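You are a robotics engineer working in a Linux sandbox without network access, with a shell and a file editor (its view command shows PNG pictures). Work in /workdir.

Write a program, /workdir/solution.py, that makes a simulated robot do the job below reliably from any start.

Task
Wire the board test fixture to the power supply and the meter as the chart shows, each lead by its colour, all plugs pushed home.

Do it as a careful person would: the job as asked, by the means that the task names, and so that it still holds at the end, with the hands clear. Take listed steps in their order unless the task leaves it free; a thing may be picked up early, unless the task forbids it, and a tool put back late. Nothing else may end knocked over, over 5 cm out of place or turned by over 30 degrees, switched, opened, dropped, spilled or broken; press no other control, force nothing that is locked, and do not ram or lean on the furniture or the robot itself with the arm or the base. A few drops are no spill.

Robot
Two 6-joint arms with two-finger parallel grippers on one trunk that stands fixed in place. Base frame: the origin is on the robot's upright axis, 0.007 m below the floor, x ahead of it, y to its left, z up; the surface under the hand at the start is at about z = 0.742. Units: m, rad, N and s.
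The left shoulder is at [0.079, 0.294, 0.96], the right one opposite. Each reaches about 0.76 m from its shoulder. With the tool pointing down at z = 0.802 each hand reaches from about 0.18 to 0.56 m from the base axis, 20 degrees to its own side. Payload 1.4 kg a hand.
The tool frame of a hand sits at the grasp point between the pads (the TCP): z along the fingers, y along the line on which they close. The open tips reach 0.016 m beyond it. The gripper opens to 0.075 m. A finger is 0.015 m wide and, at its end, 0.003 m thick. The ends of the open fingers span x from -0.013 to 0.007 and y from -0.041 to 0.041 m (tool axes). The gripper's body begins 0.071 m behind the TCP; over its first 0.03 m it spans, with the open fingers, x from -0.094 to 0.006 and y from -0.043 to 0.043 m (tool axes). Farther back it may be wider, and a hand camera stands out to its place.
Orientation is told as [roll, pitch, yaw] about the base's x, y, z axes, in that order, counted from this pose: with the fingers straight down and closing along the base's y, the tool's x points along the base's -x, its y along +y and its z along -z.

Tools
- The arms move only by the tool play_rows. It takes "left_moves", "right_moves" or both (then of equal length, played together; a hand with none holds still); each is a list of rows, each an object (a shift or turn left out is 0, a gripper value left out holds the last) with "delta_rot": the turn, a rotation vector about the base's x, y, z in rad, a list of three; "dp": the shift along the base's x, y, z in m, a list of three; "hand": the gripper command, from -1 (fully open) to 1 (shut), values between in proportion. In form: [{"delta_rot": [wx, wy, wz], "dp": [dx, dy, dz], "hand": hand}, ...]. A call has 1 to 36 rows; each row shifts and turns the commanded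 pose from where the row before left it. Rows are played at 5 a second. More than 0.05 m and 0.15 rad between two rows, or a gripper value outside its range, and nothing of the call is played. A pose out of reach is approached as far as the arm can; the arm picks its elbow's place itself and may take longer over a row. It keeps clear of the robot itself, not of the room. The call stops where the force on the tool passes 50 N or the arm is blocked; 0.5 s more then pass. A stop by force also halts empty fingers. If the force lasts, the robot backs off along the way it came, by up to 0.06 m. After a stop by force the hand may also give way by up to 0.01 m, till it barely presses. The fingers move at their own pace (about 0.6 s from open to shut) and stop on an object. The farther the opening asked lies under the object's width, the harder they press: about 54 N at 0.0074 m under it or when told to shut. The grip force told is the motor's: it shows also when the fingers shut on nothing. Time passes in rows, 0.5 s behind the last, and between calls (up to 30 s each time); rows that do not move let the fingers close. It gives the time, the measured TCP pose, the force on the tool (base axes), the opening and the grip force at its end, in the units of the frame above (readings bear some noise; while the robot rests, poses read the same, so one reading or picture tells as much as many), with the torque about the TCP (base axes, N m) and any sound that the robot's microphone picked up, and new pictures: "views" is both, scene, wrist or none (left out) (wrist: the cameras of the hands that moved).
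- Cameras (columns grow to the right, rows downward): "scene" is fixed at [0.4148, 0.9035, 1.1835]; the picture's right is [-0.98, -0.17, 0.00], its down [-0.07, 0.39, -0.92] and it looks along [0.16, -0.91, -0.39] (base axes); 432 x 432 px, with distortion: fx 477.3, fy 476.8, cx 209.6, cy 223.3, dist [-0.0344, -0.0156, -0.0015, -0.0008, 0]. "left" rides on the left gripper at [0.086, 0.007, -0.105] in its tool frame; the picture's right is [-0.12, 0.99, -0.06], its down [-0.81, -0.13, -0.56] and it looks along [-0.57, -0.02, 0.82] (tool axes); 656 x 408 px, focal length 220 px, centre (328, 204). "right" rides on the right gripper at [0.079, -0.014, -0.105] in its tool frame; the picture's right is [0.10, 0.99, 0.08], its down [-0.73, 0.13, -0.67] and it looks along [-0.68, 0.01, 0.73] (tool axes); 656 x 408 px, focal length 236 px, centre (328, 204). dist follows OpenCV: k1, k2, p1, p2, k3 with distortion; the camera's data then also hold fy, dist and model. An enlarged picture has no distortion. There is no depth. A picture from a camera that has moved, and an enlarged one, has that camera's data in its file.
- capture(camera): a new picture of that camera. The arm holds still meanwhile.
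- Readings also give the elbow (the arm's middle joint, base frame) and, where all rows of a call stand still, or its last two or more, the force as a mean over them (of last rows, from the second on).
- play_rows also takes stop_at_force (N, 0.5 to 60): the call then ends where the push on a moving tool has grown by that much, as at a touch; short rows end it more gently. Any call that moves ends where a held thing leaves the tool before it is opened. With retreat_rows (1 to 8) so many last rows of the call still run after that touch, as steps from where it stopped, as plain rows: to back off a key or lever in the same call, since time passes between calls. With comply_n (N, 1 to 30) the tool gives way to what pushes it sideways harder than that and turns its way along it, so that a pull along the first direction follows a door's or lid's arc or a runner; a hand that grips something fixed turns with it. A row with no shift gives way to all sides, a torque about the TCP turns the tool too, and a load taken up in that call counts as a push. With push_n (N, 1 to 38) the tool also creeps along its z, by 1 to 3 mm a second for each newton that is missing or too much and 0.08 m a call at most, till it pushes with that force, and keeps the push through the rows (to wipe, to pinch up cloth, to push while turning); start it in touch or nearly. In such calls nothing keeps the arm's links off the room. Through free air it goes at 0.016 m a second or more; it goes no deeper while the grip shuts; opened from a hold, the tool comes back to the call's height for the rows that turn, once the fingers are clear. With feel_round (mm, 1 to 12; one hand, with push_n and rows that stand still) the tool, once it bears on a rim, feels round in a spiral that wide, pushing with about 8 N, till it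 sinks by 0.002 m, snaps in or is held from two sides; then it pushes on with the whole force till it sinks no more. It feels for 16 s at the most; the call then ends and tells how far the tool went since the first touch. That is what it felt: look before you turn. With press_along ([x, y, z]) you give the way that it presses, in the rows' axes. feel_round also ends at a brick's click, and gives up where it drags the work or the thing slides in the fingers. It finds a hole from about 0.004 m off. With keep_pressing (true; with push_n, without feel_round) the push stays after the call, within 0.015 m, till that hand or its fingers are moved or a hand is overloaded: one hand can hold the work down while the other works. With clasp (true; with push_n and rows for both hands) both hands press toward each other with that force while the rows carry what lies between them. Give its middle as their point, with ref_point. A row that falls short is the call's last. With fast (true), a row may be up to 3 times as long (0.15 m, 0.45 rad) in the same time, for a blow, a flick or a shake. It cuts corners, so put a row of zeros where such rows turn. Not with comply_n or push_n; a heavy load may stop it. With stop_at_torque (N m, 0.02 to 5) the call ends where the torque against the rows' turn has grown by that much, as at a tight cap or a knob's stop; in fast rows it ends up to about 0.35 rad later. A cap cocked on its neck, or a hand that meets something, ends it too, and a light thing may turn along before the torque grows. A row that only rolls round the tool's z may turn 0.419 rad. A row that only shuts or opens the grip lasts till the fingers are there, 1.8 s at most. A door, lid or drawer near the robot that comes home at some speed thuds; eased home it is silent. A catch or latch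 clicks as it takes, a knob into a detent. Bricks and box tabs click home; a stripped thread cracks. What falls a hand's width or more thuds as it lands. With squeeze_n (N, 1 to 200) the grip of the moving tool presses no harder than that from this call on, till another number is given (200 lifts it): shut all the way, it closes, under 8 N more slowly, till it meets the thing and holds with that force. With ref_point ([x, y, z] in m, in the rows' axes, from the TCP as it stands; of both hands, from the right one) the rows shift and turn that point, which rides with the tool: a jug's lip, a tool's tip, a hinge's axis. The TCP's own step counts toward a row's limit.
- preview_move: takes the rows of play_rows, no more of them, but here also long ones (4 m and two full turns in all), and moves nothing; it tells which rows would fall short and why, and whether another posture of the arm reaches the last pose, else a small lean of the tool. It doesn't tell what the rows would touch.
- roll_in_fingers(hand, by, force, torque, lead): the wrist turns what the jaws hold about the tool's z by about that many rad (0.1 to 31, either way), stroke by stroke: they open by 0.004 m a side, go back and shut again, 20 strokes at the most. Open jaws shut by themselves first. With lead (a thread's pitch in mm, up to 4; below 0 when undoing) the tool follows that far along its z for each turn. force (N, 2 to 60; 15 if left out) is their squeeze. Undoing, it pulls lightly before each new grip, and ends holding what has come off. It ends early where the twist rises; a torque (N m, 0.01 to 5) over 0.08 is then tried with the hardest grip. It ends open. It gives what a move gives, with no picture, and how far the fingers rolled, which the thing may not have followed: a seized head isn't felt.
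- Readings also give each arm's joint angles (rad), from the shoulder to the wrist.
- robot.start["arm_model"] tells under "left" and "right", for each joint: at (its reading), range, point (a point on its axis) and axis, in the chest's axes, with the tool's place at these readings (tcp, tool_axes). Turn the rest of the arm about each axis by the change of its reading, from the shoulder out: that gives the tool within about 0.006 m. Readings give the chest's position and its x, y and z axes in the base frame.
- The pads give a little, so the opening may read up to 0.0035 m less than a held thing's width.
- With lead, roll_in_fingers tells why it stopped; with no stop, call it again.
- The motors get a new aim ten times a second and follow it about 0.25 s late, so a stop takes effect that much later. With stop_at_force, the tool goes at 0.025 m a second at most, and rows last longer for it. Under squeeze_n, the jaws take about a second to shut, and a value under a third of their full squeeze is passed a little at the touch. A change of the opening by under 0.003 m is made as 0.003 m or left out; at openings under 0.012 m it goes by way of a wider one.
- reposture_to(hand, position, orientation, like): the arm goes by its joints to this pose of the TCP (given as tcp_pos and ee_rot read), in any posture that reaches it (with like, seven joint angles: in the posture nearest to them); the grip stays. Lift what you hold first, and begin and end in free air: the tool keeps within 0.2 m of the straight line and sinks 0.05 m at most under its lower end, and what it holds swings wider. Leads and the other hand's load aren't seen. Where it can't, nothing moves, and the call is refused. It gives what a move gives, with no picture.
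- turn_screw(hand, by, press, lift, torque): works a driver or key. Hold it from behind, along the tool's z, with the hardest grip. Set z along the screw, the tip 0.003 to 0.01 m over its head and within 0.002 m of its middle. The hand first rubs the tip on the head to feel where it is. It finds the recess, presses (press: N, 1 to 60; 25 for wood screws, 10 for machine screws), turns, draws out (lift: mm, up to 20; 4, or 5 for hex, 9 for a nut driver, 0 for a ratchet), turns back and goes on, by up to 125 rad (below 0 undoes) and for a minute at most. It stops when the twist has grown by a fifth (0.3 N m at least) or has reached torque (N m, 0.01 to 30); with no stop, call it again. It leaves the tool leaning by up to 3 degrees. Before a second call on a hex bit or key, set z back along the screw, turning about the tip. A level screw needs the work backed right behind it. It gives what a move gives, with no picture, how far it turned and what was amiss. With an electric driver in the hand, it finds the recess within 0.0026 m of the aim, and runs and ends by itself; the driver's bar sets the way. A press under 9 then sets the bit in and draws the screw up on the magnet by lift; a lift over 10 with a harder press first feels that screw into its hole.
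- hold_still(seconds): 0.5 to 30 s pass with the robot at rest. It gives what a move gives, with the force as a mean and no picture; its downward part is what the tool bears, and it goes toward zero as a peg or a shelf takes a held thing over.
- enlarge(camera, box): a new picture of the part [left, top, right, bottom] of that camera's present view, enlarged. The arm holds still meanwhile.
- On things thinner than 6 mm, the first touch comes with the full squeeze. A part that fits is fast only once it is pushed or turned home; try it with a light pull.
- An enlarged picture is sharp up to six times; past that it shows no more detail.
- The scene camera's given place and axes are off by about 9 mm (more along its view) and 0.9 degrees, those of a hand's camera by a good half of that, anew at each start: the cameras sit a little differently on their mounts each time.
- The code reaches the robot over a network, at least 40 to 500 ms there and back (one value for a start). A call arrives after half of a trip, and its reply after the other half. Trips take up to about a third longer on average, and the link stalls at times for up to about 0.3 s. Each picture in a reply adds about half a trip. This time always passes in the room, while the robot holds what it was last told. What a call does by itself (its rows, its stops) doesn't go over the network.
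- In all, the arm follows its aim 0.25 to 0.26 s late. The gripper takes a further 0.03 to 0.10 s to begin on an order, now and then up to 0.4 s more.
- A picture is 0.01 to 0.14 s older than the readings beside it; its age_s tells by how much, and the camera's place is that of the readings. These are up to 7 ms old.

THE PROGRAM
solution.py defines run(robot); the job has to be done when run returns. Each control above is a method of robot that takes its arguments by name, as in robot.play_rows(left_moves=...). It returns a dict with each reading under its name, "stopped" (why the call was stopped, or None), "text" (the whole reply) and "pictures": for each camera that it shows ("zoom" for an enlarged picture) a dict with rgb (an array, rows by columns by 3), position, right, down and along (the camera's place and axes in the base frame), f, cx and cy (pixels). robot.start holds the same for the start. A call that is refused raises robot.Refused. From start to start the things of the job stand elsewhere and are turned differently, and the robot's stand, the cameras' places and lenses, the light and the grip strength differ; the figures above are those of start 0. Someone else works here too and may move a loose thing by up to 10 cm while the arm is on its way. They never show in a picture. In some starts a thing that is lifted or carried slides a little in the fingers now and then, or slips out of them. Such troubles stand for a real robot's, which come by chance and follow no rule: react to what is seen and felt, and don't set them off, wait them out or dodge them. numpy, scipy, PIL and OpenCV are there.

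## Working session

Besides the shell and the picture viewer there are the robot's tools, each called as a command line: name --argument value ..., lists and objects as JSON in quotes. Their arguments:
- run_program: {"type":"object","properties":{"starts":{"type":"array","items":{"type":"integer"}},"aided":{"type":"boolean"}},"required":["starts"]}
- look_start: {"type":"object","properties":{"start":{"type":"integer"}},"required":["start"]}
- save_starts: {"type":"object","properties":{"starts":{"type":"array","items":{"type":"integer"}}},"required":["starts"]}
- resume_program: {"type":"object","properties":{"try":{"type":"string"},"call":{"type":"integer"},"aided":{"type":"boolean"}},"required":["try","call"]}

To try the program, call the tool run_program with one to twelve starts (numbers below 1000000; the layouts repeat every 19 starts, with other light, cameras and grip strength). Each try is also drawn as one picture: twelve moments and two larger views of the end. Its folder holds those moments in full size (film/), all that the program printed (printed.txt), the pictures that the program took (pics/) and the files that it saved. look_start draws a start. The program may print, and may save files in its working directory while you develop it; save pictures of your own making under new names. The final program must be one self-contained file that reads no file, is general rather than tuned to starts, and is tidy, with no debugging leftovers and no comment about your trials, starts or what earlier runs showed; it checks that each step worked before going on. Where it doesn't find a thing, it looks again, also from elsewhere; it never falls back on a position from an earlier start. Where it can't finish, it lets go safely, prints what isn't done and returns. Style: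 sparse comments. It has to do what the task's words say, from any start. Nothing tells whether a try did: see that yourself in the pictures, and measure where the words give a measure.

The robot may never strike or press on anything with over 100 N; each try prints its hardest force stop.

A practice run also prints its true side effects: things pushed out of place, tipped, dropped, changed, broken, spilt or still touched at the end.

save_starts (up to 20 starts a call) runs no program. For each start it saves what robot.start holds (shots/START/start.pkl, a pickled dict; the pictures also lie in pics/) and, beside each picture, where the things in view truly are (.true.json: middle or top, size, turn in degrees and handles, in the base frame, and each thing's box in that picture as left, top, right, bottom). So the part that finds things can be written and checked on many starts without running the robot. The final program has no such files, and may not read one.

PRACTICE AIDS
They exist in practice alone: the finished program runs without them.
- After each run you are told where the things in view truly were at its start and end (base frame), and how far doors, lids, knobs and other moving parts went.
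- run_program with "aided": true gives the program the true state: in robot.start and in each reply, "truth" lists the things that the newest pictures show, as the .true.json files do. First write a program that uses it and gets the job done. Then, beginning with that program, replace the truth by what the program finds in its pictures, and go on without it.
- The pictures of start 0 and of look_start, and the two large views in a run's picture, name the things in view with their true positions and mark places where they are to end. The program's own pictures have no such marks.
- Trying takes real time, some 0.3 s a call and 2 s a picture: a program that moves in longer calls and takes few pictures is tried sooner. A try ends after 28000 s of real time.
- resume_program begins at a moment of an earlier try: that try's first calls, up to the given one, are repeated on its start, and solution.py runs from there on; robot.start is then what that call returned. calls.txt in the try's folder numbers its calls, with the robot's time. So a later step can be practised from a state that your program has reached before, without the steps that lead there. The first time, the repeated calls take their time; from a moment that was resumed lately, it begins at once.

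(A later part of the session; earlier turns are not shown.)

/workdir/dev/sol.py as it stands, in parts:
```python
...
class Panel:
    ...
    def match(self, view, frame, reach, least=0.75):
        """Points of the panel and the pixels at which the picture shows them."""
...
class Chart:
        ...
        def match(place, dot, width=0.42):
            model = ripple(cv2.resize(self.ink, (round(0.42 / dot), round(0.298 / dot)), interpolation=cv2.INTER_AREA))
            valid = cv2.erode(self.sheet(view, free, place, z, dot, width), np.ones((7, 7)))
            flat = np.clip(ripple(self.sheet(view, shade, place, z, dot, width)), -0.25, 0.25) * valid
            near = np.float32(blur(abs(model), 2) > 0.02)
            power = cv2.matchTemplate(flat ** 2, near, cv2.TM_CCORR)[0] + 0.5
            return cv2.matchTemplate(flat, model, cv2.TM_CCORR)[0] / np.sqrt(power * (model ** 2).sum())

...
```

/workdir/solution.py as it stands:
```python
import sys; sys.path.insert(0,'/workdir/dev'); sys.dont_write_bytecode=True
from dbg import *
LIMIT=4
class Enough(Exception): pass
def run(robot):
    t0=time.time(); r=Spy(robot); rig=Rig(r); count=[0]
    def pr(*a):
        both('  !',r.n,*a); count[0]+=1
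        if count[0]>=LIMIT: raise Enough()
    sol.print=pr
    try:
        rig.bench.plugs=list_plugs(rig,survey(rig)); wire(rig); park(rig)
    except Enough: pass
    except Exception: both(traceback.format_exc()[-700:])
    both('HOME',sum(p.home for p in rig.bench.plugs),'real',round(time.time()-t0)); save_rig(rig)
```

```bash
cd /workdir && cat > lg.py <<'E'
#!/usr/bin/env python3
# lg.py run [n]: the lines before each trouble
import sys,re
L=[re.sub(r' +',' ',l.rstrip()).replace('[ ','[').replace(' ]',']').replace(' best','') for l in open(f'/workdir/runs/{sys.argv[1]}/log.txt') if not l.startswith('saved')]
a=sys.argv[2] if len(sys.argv)>2 else '5'
if '-' in a:
    lo,hi=map(int,a.split('-')); on=False
    for l in L:
        m=re.match(r' ?@(\d+)',l)
        if m: on=lo<=int(m[1])<hi
        if on and not (len(sys.argv)>3 and ' q [' in l): print(l[:130])
else:
    n=int(a); last=0
    for i,l in enumerate(L):
        if l.startswith(' !'): print('\n'.join(x[:130] for x in L[max(last,i-n):i+1])); last=i+1
E
chmod +x lg.py; ./lg.py 032_start42 7; ./lg.py 032_start44 7
```

```text
@108 t247 w>sUSB
 19 white d [2.4 4.8 0.4] [-3.3 2.3 24.3] q [0.55 0.15 0.38]
 20 white d [1. -0.1 -3.2] [0.3 -2.5 34.3] q [0.74 0.17 0.3]
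 21 white d [-2.4 -2.6 -0.7] [-7.8 0.9 10.8] q [0.67 0.19 0.05]
 22 white d [0.4 -0.7 -1.5] [-7.8 -3.7 2.2] q [0.7 0.16 0.05]
 23 white d [0.4 1.9 -0.2] [-18.7 -13.2 -4.] q [0.56 0.14 0.47]
 24 white d [0.7 1.7 1.3] [-0.6 0.1 1.3] q [0.55 0.12 0.47]
 ! 135 white lead to supply USB: could not find the plug
 21 [0.4 1.2 14.7] [-0.7 1.3 20.3]
@301 t637 b>sMINUS
 72 black d [-2.2 0.4 -0.3] [-1.7 -2.7 -2.9] q [0.87 0.83 0.65]
 73 black d [1.7 -1.4 0.2] [-0.4 2.4 3.4] q [0.75 0.84 0.74]
 74 black d [-0.9 -0.3 -2.2] [-0.3 0.4 1.8] q [0.74 0.6 0.83]
 75 black d [-0.3 1.1 0.5] [0.1 0.5 1.1] q [0.6 0.7 0.83]
 grip 13.5
 ! 316 black lead to supply MINUS: the fingers did not close on the plug
 94 black d [0.7 -0.5 1.4] [-2.5 7.3 5.9] q [0.62 0.84 0.75]
 95 black d [-2.3 1.6 0.8] [1.3 5.2 -1.7] q [0.42 0.43 0.61]
 96 black d [-1.5 -1. 1.9] [3.8 17. 3.8] q [0.77 0.87 0.87]
 97 black d [-0.4 0. 0.2] [-0. 0.2 0.] q [0.77 0.83 0.85]
 98 black d [-0.5 -0.7 -2.3] [-0.2 0.7 0.] q [0.8 0.63 0.72]
 99 black d [-0. 0.2 0.4] [-0.4 0.1 -0.] q [0.1 0.01 0.24]
 100 black d [-0. 0. 0.1] [0.3 0.1 0.] q [0.11 0.01 0.23]
 ! 394 black lead to fixture MINUS: the plug is no longer where it was
 17 [0.2 0.7 14.1] [-0.7 0.9 12.]
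@229 t455 y>fPROBE
 56 yellow d [-3.4 -0.6 0.1] [-0.9 -0. -0.1] q [0.95 0.92 0.7]
 57 yellow d [-7.5 -0.4 -2.2] [-0.1 -1.1 0.2] q [0.82 0.87 0.53]
 58 yellow d [-1.1 0.5 1.6] [3.3 0.5 -1.] q [0.94 0.8 0.8]
 59 yellow d [0.2 5.3 0.2] [5.3 -0.3 -0.1] q [0.16 0.61 0.02]
 60 yellow d [-0. 0.3 0.4] [-0.5 0.1 -0.] q [0.16 0.61 0.02]
 ! 242 yellow lead to fixture PROBE: the plug is no longer where it was
 12 [0.2 1.8 10.3] [0.1 -0.9 10.7]
 17 [0.1 3. 12.3] [-1.7 2.2 14.6]
 # 293 ['heard: snap']
 21 [0.5 3.4 16.9] [-2.6 1. 17.5]
@296 t581 b>fMINUS
 74 black d [0.8 -1.5 -1.5] [-2.3 8.1 -0.4] q [0.43 0.08 0.37]
 75 black d [0.5 0.6 0.9] [-2.5 -7.7 0.2] q [0.42 0.22 0.22]
 ! 325 black lead to fixture MINUS: could not find the plug
 82 black d [-1.9 -0.4 -2.3] [-0.5 6.1 0.4] q [0.38 0.4 0.59]
 83 black d [-12. 0.5 0.5] [-3. -12. 12.7] q [0.52 0.66 0.77]
 84 black d [-2.4 -0.2 1.4] [0.3 -0.8 0.4] q [0.55 0.66 0.81]
 85 black d [-0.2 -0.7 0.3] [-0.7 -0.4 0.5] q [0.65 0.57 0.71]
 86 black d [-0.2 0.5 1.3] [0.2 -0.7 -0.] q [0.48 0.38 0.74]
 87 black d [-0.1 -0. -0.] [0.2 -0.4 -0.1] q [0.48 0.42 0.74]
 grip 0.0
 ! 363 black lead to fixture MINUS: the fingers did not close on the plug
```

```bash
cd /workdir; ls; wc -l src/*.py; cat build.sh exp.sh; cat dev/full.py
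```

```text
build.sh
dev
ed.py
exp.sh
lay.py
lg.py
mon.py
pics
pics.py
runs
shots
solution.py
src
src_old1
src_old2
start0
t1.py
tm.py
v
    17 src/00_head.py
     2 src/01_note.py
    77 src/10_geom.py
    99 src/15_prints.py
    14 src/16_chartprint.py
    82 src/20_view.py
   167 src/30_panel.py
    84 src/35_chart.py
    90 src/38_shape.py
   149 src/40_arm.py
   139 src/45_plug.py
   211 src/50_bench.py
   255 src/60_rig.py
   112 src/70_survey.py
   219 src/75_find.py
   225 src/80_plan.py
   166 src/85_hands.py
   217 src/88_insert.py
    90 src/95_run.py
  2415 total
#!/bin/bash
# build.sh [extra dev files...] : src/*.py (+ extras) -> solution.py ; lib -> dev/sol.py
cd /workdir
python3 - "$@" <<'P'
import sys,glob
s='\n\n\n'.join(open(f).read().strip('\n') for f in sorted(glob.glob('src/*.py')))+'\n'
open('dev/sol.py','w').write(s)
for f in sys.argv[1:]: s+='\n\n'+open('dev/'+f).read()
compile(s,'solution.py','exec')
open('solution.py','w').write(s)
P
#!/bin/bash
cd /workdir; ./build.sh; (echo "import sys; sys.path.insert(0,'/workdir/dev'); sys.dont_write_bytecode=True"; echo "from dbg import *"; cat dev/$1) > solution.py
LIMIT=4
class Enough(Exception): pass
def run(robot):
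    t0=time.time(); r=Spy(robot); rig=Rig(r); count=[0]
    def pr(*a):
        both('  !',r.n,*a); count[0]+=1
        if count[0]>=LIMIT: raise Enough()
    sol.print=pr
    try:
        rig.bench.plugs=list_plugs(rig,survey(rig)); wire(rig); park(rig)
    except Enough: pass
    except Exception: both(traceback.format_exc()[-700:])
    both('HOME',sum(p.home for p in rig.bench.plugs),'real',round(time.time()-t0)); save_rig(rig)
```

```bash
cd /workdir; cat src/00_head.py src/01_note.py src/10_geom.py; head -c 600 src/15_prints.py; echo; head -c 600 src/16_chartprint.py; echo; cat src/20_view.py src/30_panel.py src/35_chart.py
```

```text
"""Wire the board test fixture to the power supply and the meter."""
import base64
import contextlib
import itertools
import re
import zlib

import cv2
import numpy as np
from scipy.linalg import block_diag
from scipy.optimize import least_squares, linear_sum_assignment, minimize
from scipy.spatial.transform import Rotation

MM = 0.001
DEG = np.pi / 180
UP = np.array([0.0, 0.0, 1.0])
DOWN = np.diag([-1.0, 1.0, -1.0])
def note(*things):
    HOOK(*things)
# ---------------------------------------------------------------- geometry

def length(v):
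    return np.linalg.norm(v, axis=-1)


def unit(v):
    return np.asarray(v, float) / (length(v)[..., None] + 1e-12)


def turn(v):
    return cv2.Rodrigues(np.array(v, float))[0]


def turns(axis, angles):
    """Rotation matrices about one base axis."""
    c, s = np.cos(angles), np.sin(angles)
    R = np.zeros(np.shape(angles) + (3, 3))
    i, j = (axis + 1) % 3, (axis + 2) % 3
    R[..., axis, axis], R[..., i, i], R[..., j, j], R[..., i, j], R[..., j, i] = 1, c, c, -s, s
    return R


def rx(angles):
    return turns(0, angles)


def ry(angles):
    return turns(1, angles)


def rz(angles):
    return turns(2, angles)


def attitude(yaw, tilt, lean=0.0):
    """The tool's axes, counted from straight down; a tilt above zero lowers the camera."""
    return rz(yaw) @ ry(-tilt) @ rx(lean) @ DOWN


def wrap(a):
    return (a + np.pi) % (2 * np.pi) - np.pi


def heading(v):
    return np.arctan2(v[..., 1], v[..., 0])


def pose(R=np.eye(3), p=(0, 0, 0)):
    T = np.zeros(np.broadcast_shapes(np.shape(R)[:-2], np.shape(p)[:-1]) + (4, 4))
    T[..., :3, :3], T[..., :3, 3], T[..., 3, 3] = R, p, 1
    return T


def inverse(T):
    R = np.swapaxes(T[..., :3, :3], -1, -2)
    return pose(R, -(R @ T[..., :3, 3:])[..., 0])


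def apply(T, points):
    points = np.asarray(points, float)
    origin = T[..., None, :3, 3] if points.ndim > 1 else T[..., :3, 3]
    return points @ np.swapaxes(T[..., :3, :3], -1, -2) + origin


def shifted(T, d):
    return pose(T[..., :3, :3], T[..., :3, 3] + d)


def nudged(T, d):
    """T shifted by d[:3] and turned by d[3:] about its own origin, in the outer axes."""
    return pose(turn(d[3:6]) @ T[:3, :3], T[:3, 3] + d[:3])


def gap(A, B):
    """The nudge that takes A to B."""
    return np.r_[B[:3, 3] - A[:3, 3], Rotation.from_matrix(B[:3, :3] @ A[:3, :3].T).as_rotvec()]
PRINT = {
    "fixture": {
        "PLUS": ((-78, -43, -52, -41),
            "eNrNVDFywyAQXCSPRKGxKV1kbOUHKl14xnpKnuAyna/Ms3gKT8gLROAQCiDazEQFHKuD29tFAv7r01ur0X676EoQbn75WAGfkGcXacJw"
            "xgmXkH5ct5EfPtCGVZMc6CCxR2UVHUtUrmczarNcPAwnCpPxpynsG9NiDdQhFJA5B1mT4N3U0HvSaHzmqoQRjWwVx2VuIPiMy0P67pLl"
            "RLat2VNwDdy4ZoeZUnTwM3uXot1e82MudnSNIppywHYe5XQD+y5rsF1znnnf2pd52MSxTTMqxajoe6sI3vRfpQXKqa5k1RuZa+06FBhn"
            "Ga9IMExg8goO0Fva1S5uMALUL6kqTcOMqSS1Oh9v9C86Cyr8Dt+IQ6cUFeyihk/ngiNv1jBe1DfvL7GW1qn5Wpii/rs/ww8QaTL2"),
        "MINUS": ((-39, -2, -52, -41),
            "eNrdVEFO
# The lettering of the chart without its coloured lines, 2 mm a dot.
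CHART_PRINT = (
    "eNrtV01oG0cU/nZ2LW2cZVdOTBBmI41btQ20BMUuJE6NtJXa4EKhguTSHoLbhJxNkoMDxhn/VDEhxk5PMTREJT302GMuhXVSqCmUuj3lFjlJS3tT"
    "3R4UYpy8mbWbHUWG0Et60IOdffO+N+/tzHvzZhZ4aWQdMRw7Q4zXyIrx4tqm8eRec/NiI5lJX21+baVHSYWlU9QiCMCCCqnawgC3vyeuMLIOTMys"
    "uMPF5J0FBOAFUvyQkACl0iKpEms4yJNUEg+BVI4epQGSA7PdpMJlD+s2gql1yW2UhYluiEfgKBAOIQ0pGy4N5mROdKnuR4sCoS85LzxLLRtxgX5T"
    "6qewh4YwMm3IbsAwQt8tJ23leAY5Ze8qTLIlP/SDJikWsD4SWDNzQPEmNT1ynNEj3QeHZsAAhyQJJ8WZJcbK4sBQqJYuad4a2oCfbU6YFkaXhZOw"
    "lM8O/WcqnJp4VB2NCcw/D9+9UZAMEvO67v
# ---------------------------------------------------------------- pictures

class View:
    """A picture with its camera's matrix K, its pose as read and its best known pose T."""

    def __init__(self, picture):
        self.rgb = picture["rgb"]
        self.grey = self.rgb.max(axis=2).astype(np.float32)
        self.smooth = blur(np.float32(self.rgb), 0.7)
        self.size = np.array(self.grey.shape[::-1])
        self.f = picture["f"]
        self.K = np.array([[self.f, 0, picture["cx"] - 0.5], [0, self.f, picture["cy"] - 0.5], [0, 0, 1]])
        axes = np.c_[picture["right"], picture["down"], picture["along"]]
        self.read = pose(Rotation.from_matrix(axes).as_matrix(), picture["position"])
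        self.T = self.read
        self.balls = np.zeros((0, 4))

    @property
    def eye(self):
        return self.T[:3, 3]

    def project(self, points, T=None):
        x = apply(inverse(self.T if T is None else T), points) @ self.K.T
        return x[..., :2] / np.maximum(x[..., 2:], 1e-4)

    def rays(self, pixels):
        pixels = np.asarray(pixels, float)
        x = np.concatenate([pixels, np.ones(pixels.shape[:-1] + (1,))], axis=-1)
        return unit(x @ np.linalg.inv(self.K).T @ self.T[:3, :3].T)

    def at_height(self, pixels, z):
        d = self.rays(pixels)
        return self.T[:3, 3] + d * (z - self.T[2, 3]) / d[..., 2:]

    def shows(self, points, margin=0):
        uv = self.project(points)
        return ((uv >= margin) & (uv <= self.size - 1 - margin)).all(axis=-1)

    def sees(self, points):
        return self.shows(points, 8) & ~screened(self.eye, points, self.balls) & ~BODY.hides(self.eye, points)

    def sample(self, pixels):
        """The logarithm of the colour at a grid of pixels."""
        return np.log(cv2.remap(self.smooth, np.float32(pixels), None, cv2.INTER_LINEAR, borderMode=cv2.BORDER_REPLICATE) + 12)

    def unhidden(self, depth=0.6):
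        """The pixels that the robot does not cover, up to that distance."""
        mask = np.ones(self.grey.shape, np.uint8)
        angles = np.linspace(0, 2 * np.pi, 12, endpoint=False)
        for centre, radius in zip(self.balls[:, :3], self.balls[:, 3] * 1.1 + 0.5 * MM):
            ray = centre - self.eye
            if ray @ self.T[:3, 2] > radius + 5 * MM and length(ray) < depth:
                side = unit(np.cross(ray, self.T[:3, 1]))
                rim = np.outer(np.cos(angles), side) + np.outer(np.sin(angles), np.cross(unit(ray), side))
                cv2.fillConvexPoly(mask, np.int32(self.project(centre + radius * rim).round()), 0)
        return mask

    def homography(self, plane):
        return self.K @ (inverse(self.T) @ plane)[:3, [0, 1, 3]]

    def flatten(self, image, plane, size):
        """The image resampled on a plane whose axes are one dot long, and where that is valid."""
        H = self.homography(plane)
        flags = cv2.WARP_INVERSE_MAP | cv2.INTER_LINEAR
        flat = cv2.warpPerspective(image, H, size, flags=flags, borderMode=cv2.BORDER_REPLICATE)
        valid = cv2.warpPerspective(np.full(self.grey.shape, 255, np.uint8), H, size, flags=flags) == 255
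        depth = H[2, 0] * np.arange(size[0]) + H[2, 1] * np.arange(size[1])[:, None] + H[2, 2]
        return flat, valid & (depth > 0.02)


def blur(image, sigma):
    return cv2.GaussianBlur(image, (0, 0), sigma)


def summit(scores):
    """The highest inner score and its place to a fraction of a dot."""
    scores = np.nan_to_num(scores, nan=0, posinf=0, neginf=0)
    _, best, _, (x, y) = cv2.minMaxLoc(scores)
    if not (0 < x < scores.shape[1] - 1 and 0 < y < scores.shape[0] - 1):
        return 0.0, np.array([x, y], float)
    fine = [0.5 * (a - c) / (a - 2 * b + c - 1e-9) for a, b, c in (scores[y, x - 1:x + 2], scores[y - 1:y + 2, x])]
    return best, np.array([x, y]) + fine
# ---------------------------------------------------------------- instruments

# Width, depth and height of each case and the places of its sockets, in mm at scale 1.
CASES = {
    "supply": ((132, 151, 49.1), {"PLUS": (-40, -46), "MINUS": (0, -46), "USB": (40, -46)}),
    "fixture": ((166, 109, 30), {"PLUS": (-60, -28), "MINUS": (-20, -28), "CHARGE": (20, -28), "PROBE": (60, -28)}),
    "meter": ((94, 156, 41.4), {"VOLTS": (-22, -48), "AMPS": (22, -48)}),
}
FITTINGS = {"supply": (-22, 22, -24, 24), "fixture": (-72, 72, -4, 48), "meter": (-24, 24, -26, 24)}
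SLOTS = {"USB": (2.45, 6.2), "CHARGE": (1.7, 4.5)}
CLEAR = 1.8
DOT = 0.2 * MM
ART = np.array([[DOT, 0, -431.5 * DOT], [0, -DOT, 399.5 * DOT], [0, 0, 1]])


def unpack(code, rows, columns):
    bits = np.unpackbits(np.frombuffer(zlib.decompress(base64.b64decode(code)), np.uint8))
    return np.bitwise_xor.accumulate(bits[:rows * columns].reshape(rows, columns), axis=0)


class Panel:
    """The top face of an instrument: its print, its sockets and where it stands."""

    def __init__(self, name):
        self.name = name
        self.size = np.array(CASES[name][0]) * MM
        self.sockets = {label: np.array([x, y, 0]) * MM for label, (x, y) in CASES[name][1].items()}
        self.place = None
        self.patches = []
        art = np.zeros((800, 864), np.float32)
        x, y = np.meshgrid((np.arange(864) - 431.5) / 5, (399.5 - np.arange(800)) / 5)
        for label, (sx, sy) in CASES[name][1].items():
            r = np.hypot(x - sx, y - sy)
            if label == "MINUS":
                art += (r < 3.1) & (r > 2.3)
                self.patches.append((sx - 6, sx + 6, sy - 6, sy + 6))
                continue
            hole = r < 2.2
            if label in SLOTS:
                hole = (abs(x - sx) < SLOTS[label][0] + 0.2) & (abs(y - sy) < SLOTS[label][1] + 0.2)
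            art += 0.85 * ((r < 10.08) & ~hole)
            self.patches.append((sx - 14, sx + 14, sy - 12.5, sy + 14))
        for (x0, x1, y0, y1), code in PRINT[name].values():
            art[400 - 5 * y1:400 - 5 * y0, 432 + 5 * x0:432 + 5 * x1] = unpack(code, 5 * (y1 - y0), 5 * (x1 - x0))
            cuts = np.linspace(x0, x1, round((x1 - x0) / 19) + 1)
            self.patches += [(a, b, y0, y1) for a, b in zip(cuts, cuts[1:])]
        self.patches = np.array([[(a, c), (b, c), (b, d), (a, d)] for a, b, c, d in self.patches]) * MM
        self.arts = [cv2.resize(art, None, fx=0.5 ** k, fy=0.5 ** k, interpolation=cv2.INTER_AREA) for k in range(4)]

    def frame(self, bench, place=None):
        """Panel to world, with the scale in it."""
        x, y, yaw = self.place if place is None else place
        return pose(rz(yaw) * bench.scale, [x, y, bench.z + self.size[2] * bench.scale])

    def draw(self, H, size):
        """The print as a camera would see it through the homography H."""
        middle = self.patches.mean(axis=(0, 1))
        ends = cv2.perspectiveTransform(np.array([[middle, middle + [DOT, 0], middle + [0, DOT]]]), H)[0]
        per_dot = np.linalg.norm(ends[1:] - ends[0], axis=1).max()
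        over = 3 if per_dot < 0.8 else 2
        level = int(np.clip(np.floor(-np.log2(per_dot * over)), 0, 3))
        k = 2 ** level
        coarse = np.array([[k, 0, (k - 1) / 2], [0, k, (k - 1) / 2], [0, 0, 1]])
        fine = np.array([[over, 0, (over - 1) / 2], [0, over, (over - 1) / 2], [0, 0, 1]])
        big = cv2.warpPerspective(self.arts[level], fine @ H @ ART @ coarse, (size[0] * over, size[1] * over))
        return blur(cv2.resize(big, size, interpolation=cv2.INTER_AREA), 0.8)

    def scores(self, view, frame, reach):
        """For each patch of print in view: its middle, its expected pixel and its match at each shift."""
        corners = apply(frame, np.dstack([self.patches, np.zeros(self.patches.shape[:2])]))
        uv = view.project(corners)
        areas = np.array([cv2.contourArea(np.float32(np.clip(quad, -1e4, 1e4))) for quad in uv])
        seen = np.flatnonzero(view.shows(corners, -reach // 3).all(axis=1) & (areas > 40))
        if len(seen) == 0 or view.T[2, 3] < frame[2, 3] + 5 * MM:
            return []
        low = np.floor(uv[seen].min(axis=(0, 1))).astype(int) - 2
        size = np.ceil(uv[seen].max(axis=(0, 1))).astype(int) + 3 - low
        model = self.draw(np.array([[1, 0, -low[0]], [0, 1, -low[1]], [0, 0, 1]]) @ view.homography(frame), tuple(size))
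        pad = 2 * reach + 4
        grey = cv2.copyMakeBorder(blur(view.grey, 0.5), pad, pad, pad, pad, cv2.BORDER_REFLECT)
        found = []
        for i in seen:
            (x0, y0), (x1, y1) = np.floor(uv[i].min(axis=0)).astype(int), np.ceil(uv[i].max(axis=0)).astype(int) + 1
            mask = np.zeros((y1 - y0, x1 - x0), np.float32)
            cv2.fillConvexPoly(mask, np.int32(np.round(uv[i] - [x0, y0])), 1.0)
            patch = model[y0 - low[1]:y1 - low[1], x0 - low[0]:x1 - low[0]]
            n = mask.sum()
            patch = (patch - (patch * mask).sum() / n) * mask
            area = grey[y0 + pad - reach:y1 + pad + reach, x0 + pad - reach:x1 + pad + reach]
            area = area - area.mean()
            dot, total, squares = (cv2.matchTemplate(a, b, cv2.TM_CCORR)
                                   for a, b in ((area, patch), (area, mask), (area * area, mask)))
            spread = np.sqrt(np.maximum(squares - total ** 2 / n, 16 * n))
            middle = np.r_[self.patches[i].mean(axis=0), 0]
            found.append((middle, view.project(apply(frame, middle)), dot / (spread * np.linalg.norm(patch) + 1e-6)))
        return found

    def match(self, view, frame, reach, least=0.75):
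        """Points of the panel and the pixels at which the picture shows them."""
        found = self.scores(view, frame, reach)
        points, pixels = [], []
        if found:
            play = max(2, reach // 5)
            kernel = np.ones((2 * play + 1, 2 * play + 1))
            votes = sum(cv2.dilate(np.maximum(s - 0.5, 0) ** 2, kernel) for _, _, s in found)
            x, y = cv2.minMaxLoc(blur(votes, play / 2))[3]
            x0, y0 = max(x - play - 2, 0), max(y - play - 2, 0)
            for middle, expected, s in found:
                score, at = summit(s[y0:y + play + 3, x0:x + play + 3])
                if score > least:
                    points.append(middle)
                    pixels.append(expected + at + [x0, y0] - reach)
        return np.reshape(points, (-1, 3)), np.reshape(pixels, (-1, 2))


def resect(view, points, pixels, prior, shift, twist):
    """The camera's pose from known points, held near the prior by so many m and rad."""
    noise = 0.12 * np.sqrt(view.f / 240)
    spread = np.repeat([shift, twist], 3)

    def errors(d):
        e = (view.project(points, nudged(prior, d * spread)) - pixels) / noise
        size = np.linalg.norm(e, axis=1, keepdims=True)
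        return np.r_[(e / (1 + (size / 2) ** 2) ** 0.3).ravel(), d]

    d = least_squares(errors, gap(prior, view.T) / spread, max_nfev=25).x
    T = nudged(prior, d * spread)
    return T, np.linalg.norm(view.project(points, T) - pixels, axis=1) < 5 * noise


def track(view, panel, frame, slack):
    """Matches of a panel's print in a view whose pose may be off by the slack, in m at the panel."""
    prior = view.T
    distance = max(np.linalg.norm(frame[:3, 3] - prior[:3, 3]), 0.1)
    reach = int(np.clip(slack * view.f / distance, 5, 70))
    try:
        for reach, least in ((reach, 0.62), (max(reach // 4, 4), 0.7), (3, 0.8)):
            points, pixels = panel.match(view, frame, reach, least)
            if len(points) < 3:
                return points[:0], pixels[:0]
            view.T, good = resect(view, apply(frame, points), pixels, prior, slack / 2, slack * 2)
    finally:
        view.T = prior
    if good.sum() < 3:
        good[:] = False
    return points[good], pixels[good]


def edge_field(image, faint):
    slopes = np.dstack([cv2.Sobel(image, -1, 1, 0), cv2.Sobel(image, -1, 0, 1)])
    return slopes / np.sqrt(blur((slopes ** 2).sum(axis=2), 1.5) + faint ** 2)[..., None]


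def register(view, panel, frame, centre, slack):
    """Match the print round a point by its edges, much of which may be hidden.

    Returns how clearly the best match stands out, its strength and the pixel of the point.
    """
    expected, gain = view.project(centre), view.f / length(centre - view.eye)
    reach, (rows, columns) = int(slack * gain), np.indices(view.grey.shape)
    near = 1 / (1 + ((columns - expected[0]) ** 2 + (rows - expected[1]) ** 2) / (0.03 * gain) ** 2) ** 2
    model = np.float32(edge_field(panel.draw(view.homography(frame), tuple(view.size)), 0.3) * near[..., None])
    image = np.pad(edge_field(blur(view.grey, 0.7), 12), ((reach, reach), (reach, reach), (0, 0)))
    scores = cv2.matchTemplate(image, model, cv2.TM_CCORR) / np.float32((model ** 2).sum() + 1)
    best, at = summit(scores)
    cv2.circle(scores, np.int32(at), int(2.5 * MM * gain) + 1, 0, -1)
    return best / (scores.max() + 0.02), best, expected + at - reach
# ---------------------------------------------------------------- the chart

# Where each socket's line ends on the chart, in mm from the middle of its lower edge.
TERMINALS = {
    ("supply", "PLUS"): (-70, 192), ("supply", "MINUS"): (-70, 150), ("supply", "USB"): (-70, 108),
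    ("meter", "VOLTS"): (-70, 30), ("fixture", "PLUS"): (70, 192), ("fixture", "MINUS"): (70, 150),
    ("fixture", "CHARGE"): (70, 108), ("fixture", "PROBE"): (70, 30),
}
INKS = {"red": (0.9, 0.25, 0.25), "black": (0.25, 0.25, 0.25), "white": (1.0, 1.0, 1.0), "yellow": (1.0, 0.8, 0.25)}


def ripple(image):
    return blur(image, 0.8) - blur(image, 3)


class Chart:
    """The wiring chart. Its place is x, y and yaw of the middle of its lower edge, and its scale."""

    def __init__(self):
        self.ink = np.float32(unpack(CHART_PRINT, 149, 210))
        self.place = None
        self.lines = {}

    @staticmethod
    def frame(place, z):
        return pose(rz(place[2]) @ rx(60 * DEG) * place[3], [place[0], place[1], z + 2 * MM])

    def sheet(self, view, image, place, z, dot, width=0.42):
        plane = self.frame(place, z) @ pose(np.diag([dot, -dot, dot]), [(dot - width) / 2, 0.298 - dot / 2, 0])
        flat, valid = view.flatten(image, plane, (round(width / dot), round(0.298 / dot)))
        return flat * (valid if flat.ndim == 2 else valid[..., None])

    def locate(self, view, z, middle, yaw):
        """Look for the chart behind a point, facing about that way. True if it is there."""
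        shade, free = -np.log(blur(view.grey, 0.7) + 15), np.float32(view.unhidden())

        def match(place, dot, width=0.42):
            model = ripple(cv2.resize(self.ink, (round(0.42 / dot), round(0.298 / dot)), interpolation=cv2.INTER_AREA))
            valid = cv2.erode(self.sheet(view, free, place, z, dot, width), np.ones((7, 7)))
            flat = np.clip(ripple(self.sheet(view, shade, place, z, dot, width)), -0.25, 0.25) * valid
            near = np.float32(blur(abs(model), 2) > 0.02)
            power = cv2.matchTemplate(flat ** 2, near, cv2.TM_CCORR)[0] + 0.5
            return cv2.matchTemplate(flat, model, cv2.TM_CCORR)[0] / np.sqrt(power * (model ** 2).sum())

        def search():
            for angle, depth, scale in itertools.product(yaw + np.arange(-32, 33, 4) * DEG, np.arange(0.05, 0.36, 0.012),
                                                         (0.95, 1.0, 1.05, 1.1)):
                scores = match(np.r_[middle + rz(angle)[:2, 1] * depth, angle, scale], 6 * MM, 0.84)
                aside = (np.argmax(scores) * 6 * MM - 0.21) * scale
                yield scores.max(), np.r_[middle + rz(angle)[:2, :2] @ [aside, depth], angle, scale]

        place = max(search(), key=lambda guess: guess[0])[1] if self.place is None else self.place
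        for dot in (6 * MM, 2 * MM):
            simplex = place + np.vstack([np.zeros(4), np.diag([1, 1, 4, 3]) * dot])
            fit = minimize(lambda x: -match(x, dot)[0], place, method="Nelder-Mead",
                           options={"initial_simplex": simplex, "maxfev": 200})
            place = fit.x
        self.score = -fit.fun
        if -fit.fun > 0.5:
            self.place = place
        return -fit.fun > 0.5

    def read(self, view, z):
        """Note the colour of the line at each socket that the view shows together with its name."""
        rgb = self.sheet(view, np.float32(view.rgb), self.place, z, 2 * MM)
        free = self.sheet(view, view.unhidden(), self.place, z, 2 * MM)
        for socket, (x, y) in TERMINALS.items():
            row, column = 148 - y // 2, 105 + x // 2
            word = np.s_[row - 7:row + 8, 14:56] if x < 0 else np.s_[row - 7:row + 8, 154:198]
            if not free[row - 7:row + 8, column - 3:column + 4].all() or free[word].mean() < 0.8:
                continue
            if np.corrcoef(ripple(rgb.max(axis=2))[word].ravel(), ripple(self.ink)[word].ravel())[0, 1] < -0.5:
                ink = rgb[row:row + 2, column - 3:column + 4].mean(axis=(0, 1))
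                paper = rgb[row + 5:row + 8, column - 3:column + 4].mean(axis=(0, 1))
                self.lines[socket] = (ink + 5) / (paper + 5)

    def wiring(self):
        """The two sockets that the chart joins with each colour."""
        wiring = {colour: [] for colour in INKS}
        for sockets in (list(TERMINALS)[:4], list(TERMINALS)[4:]):
            misfit = [length(np.log(self.lines[socket] / list(INKS.values()))) ** 2 for socket in sockets]
            for row, colour in zip(*linear_sum_assignment(misfit)):
                wiring[list(INKS)[colour]].append(sockets[row])
        return wiring
```

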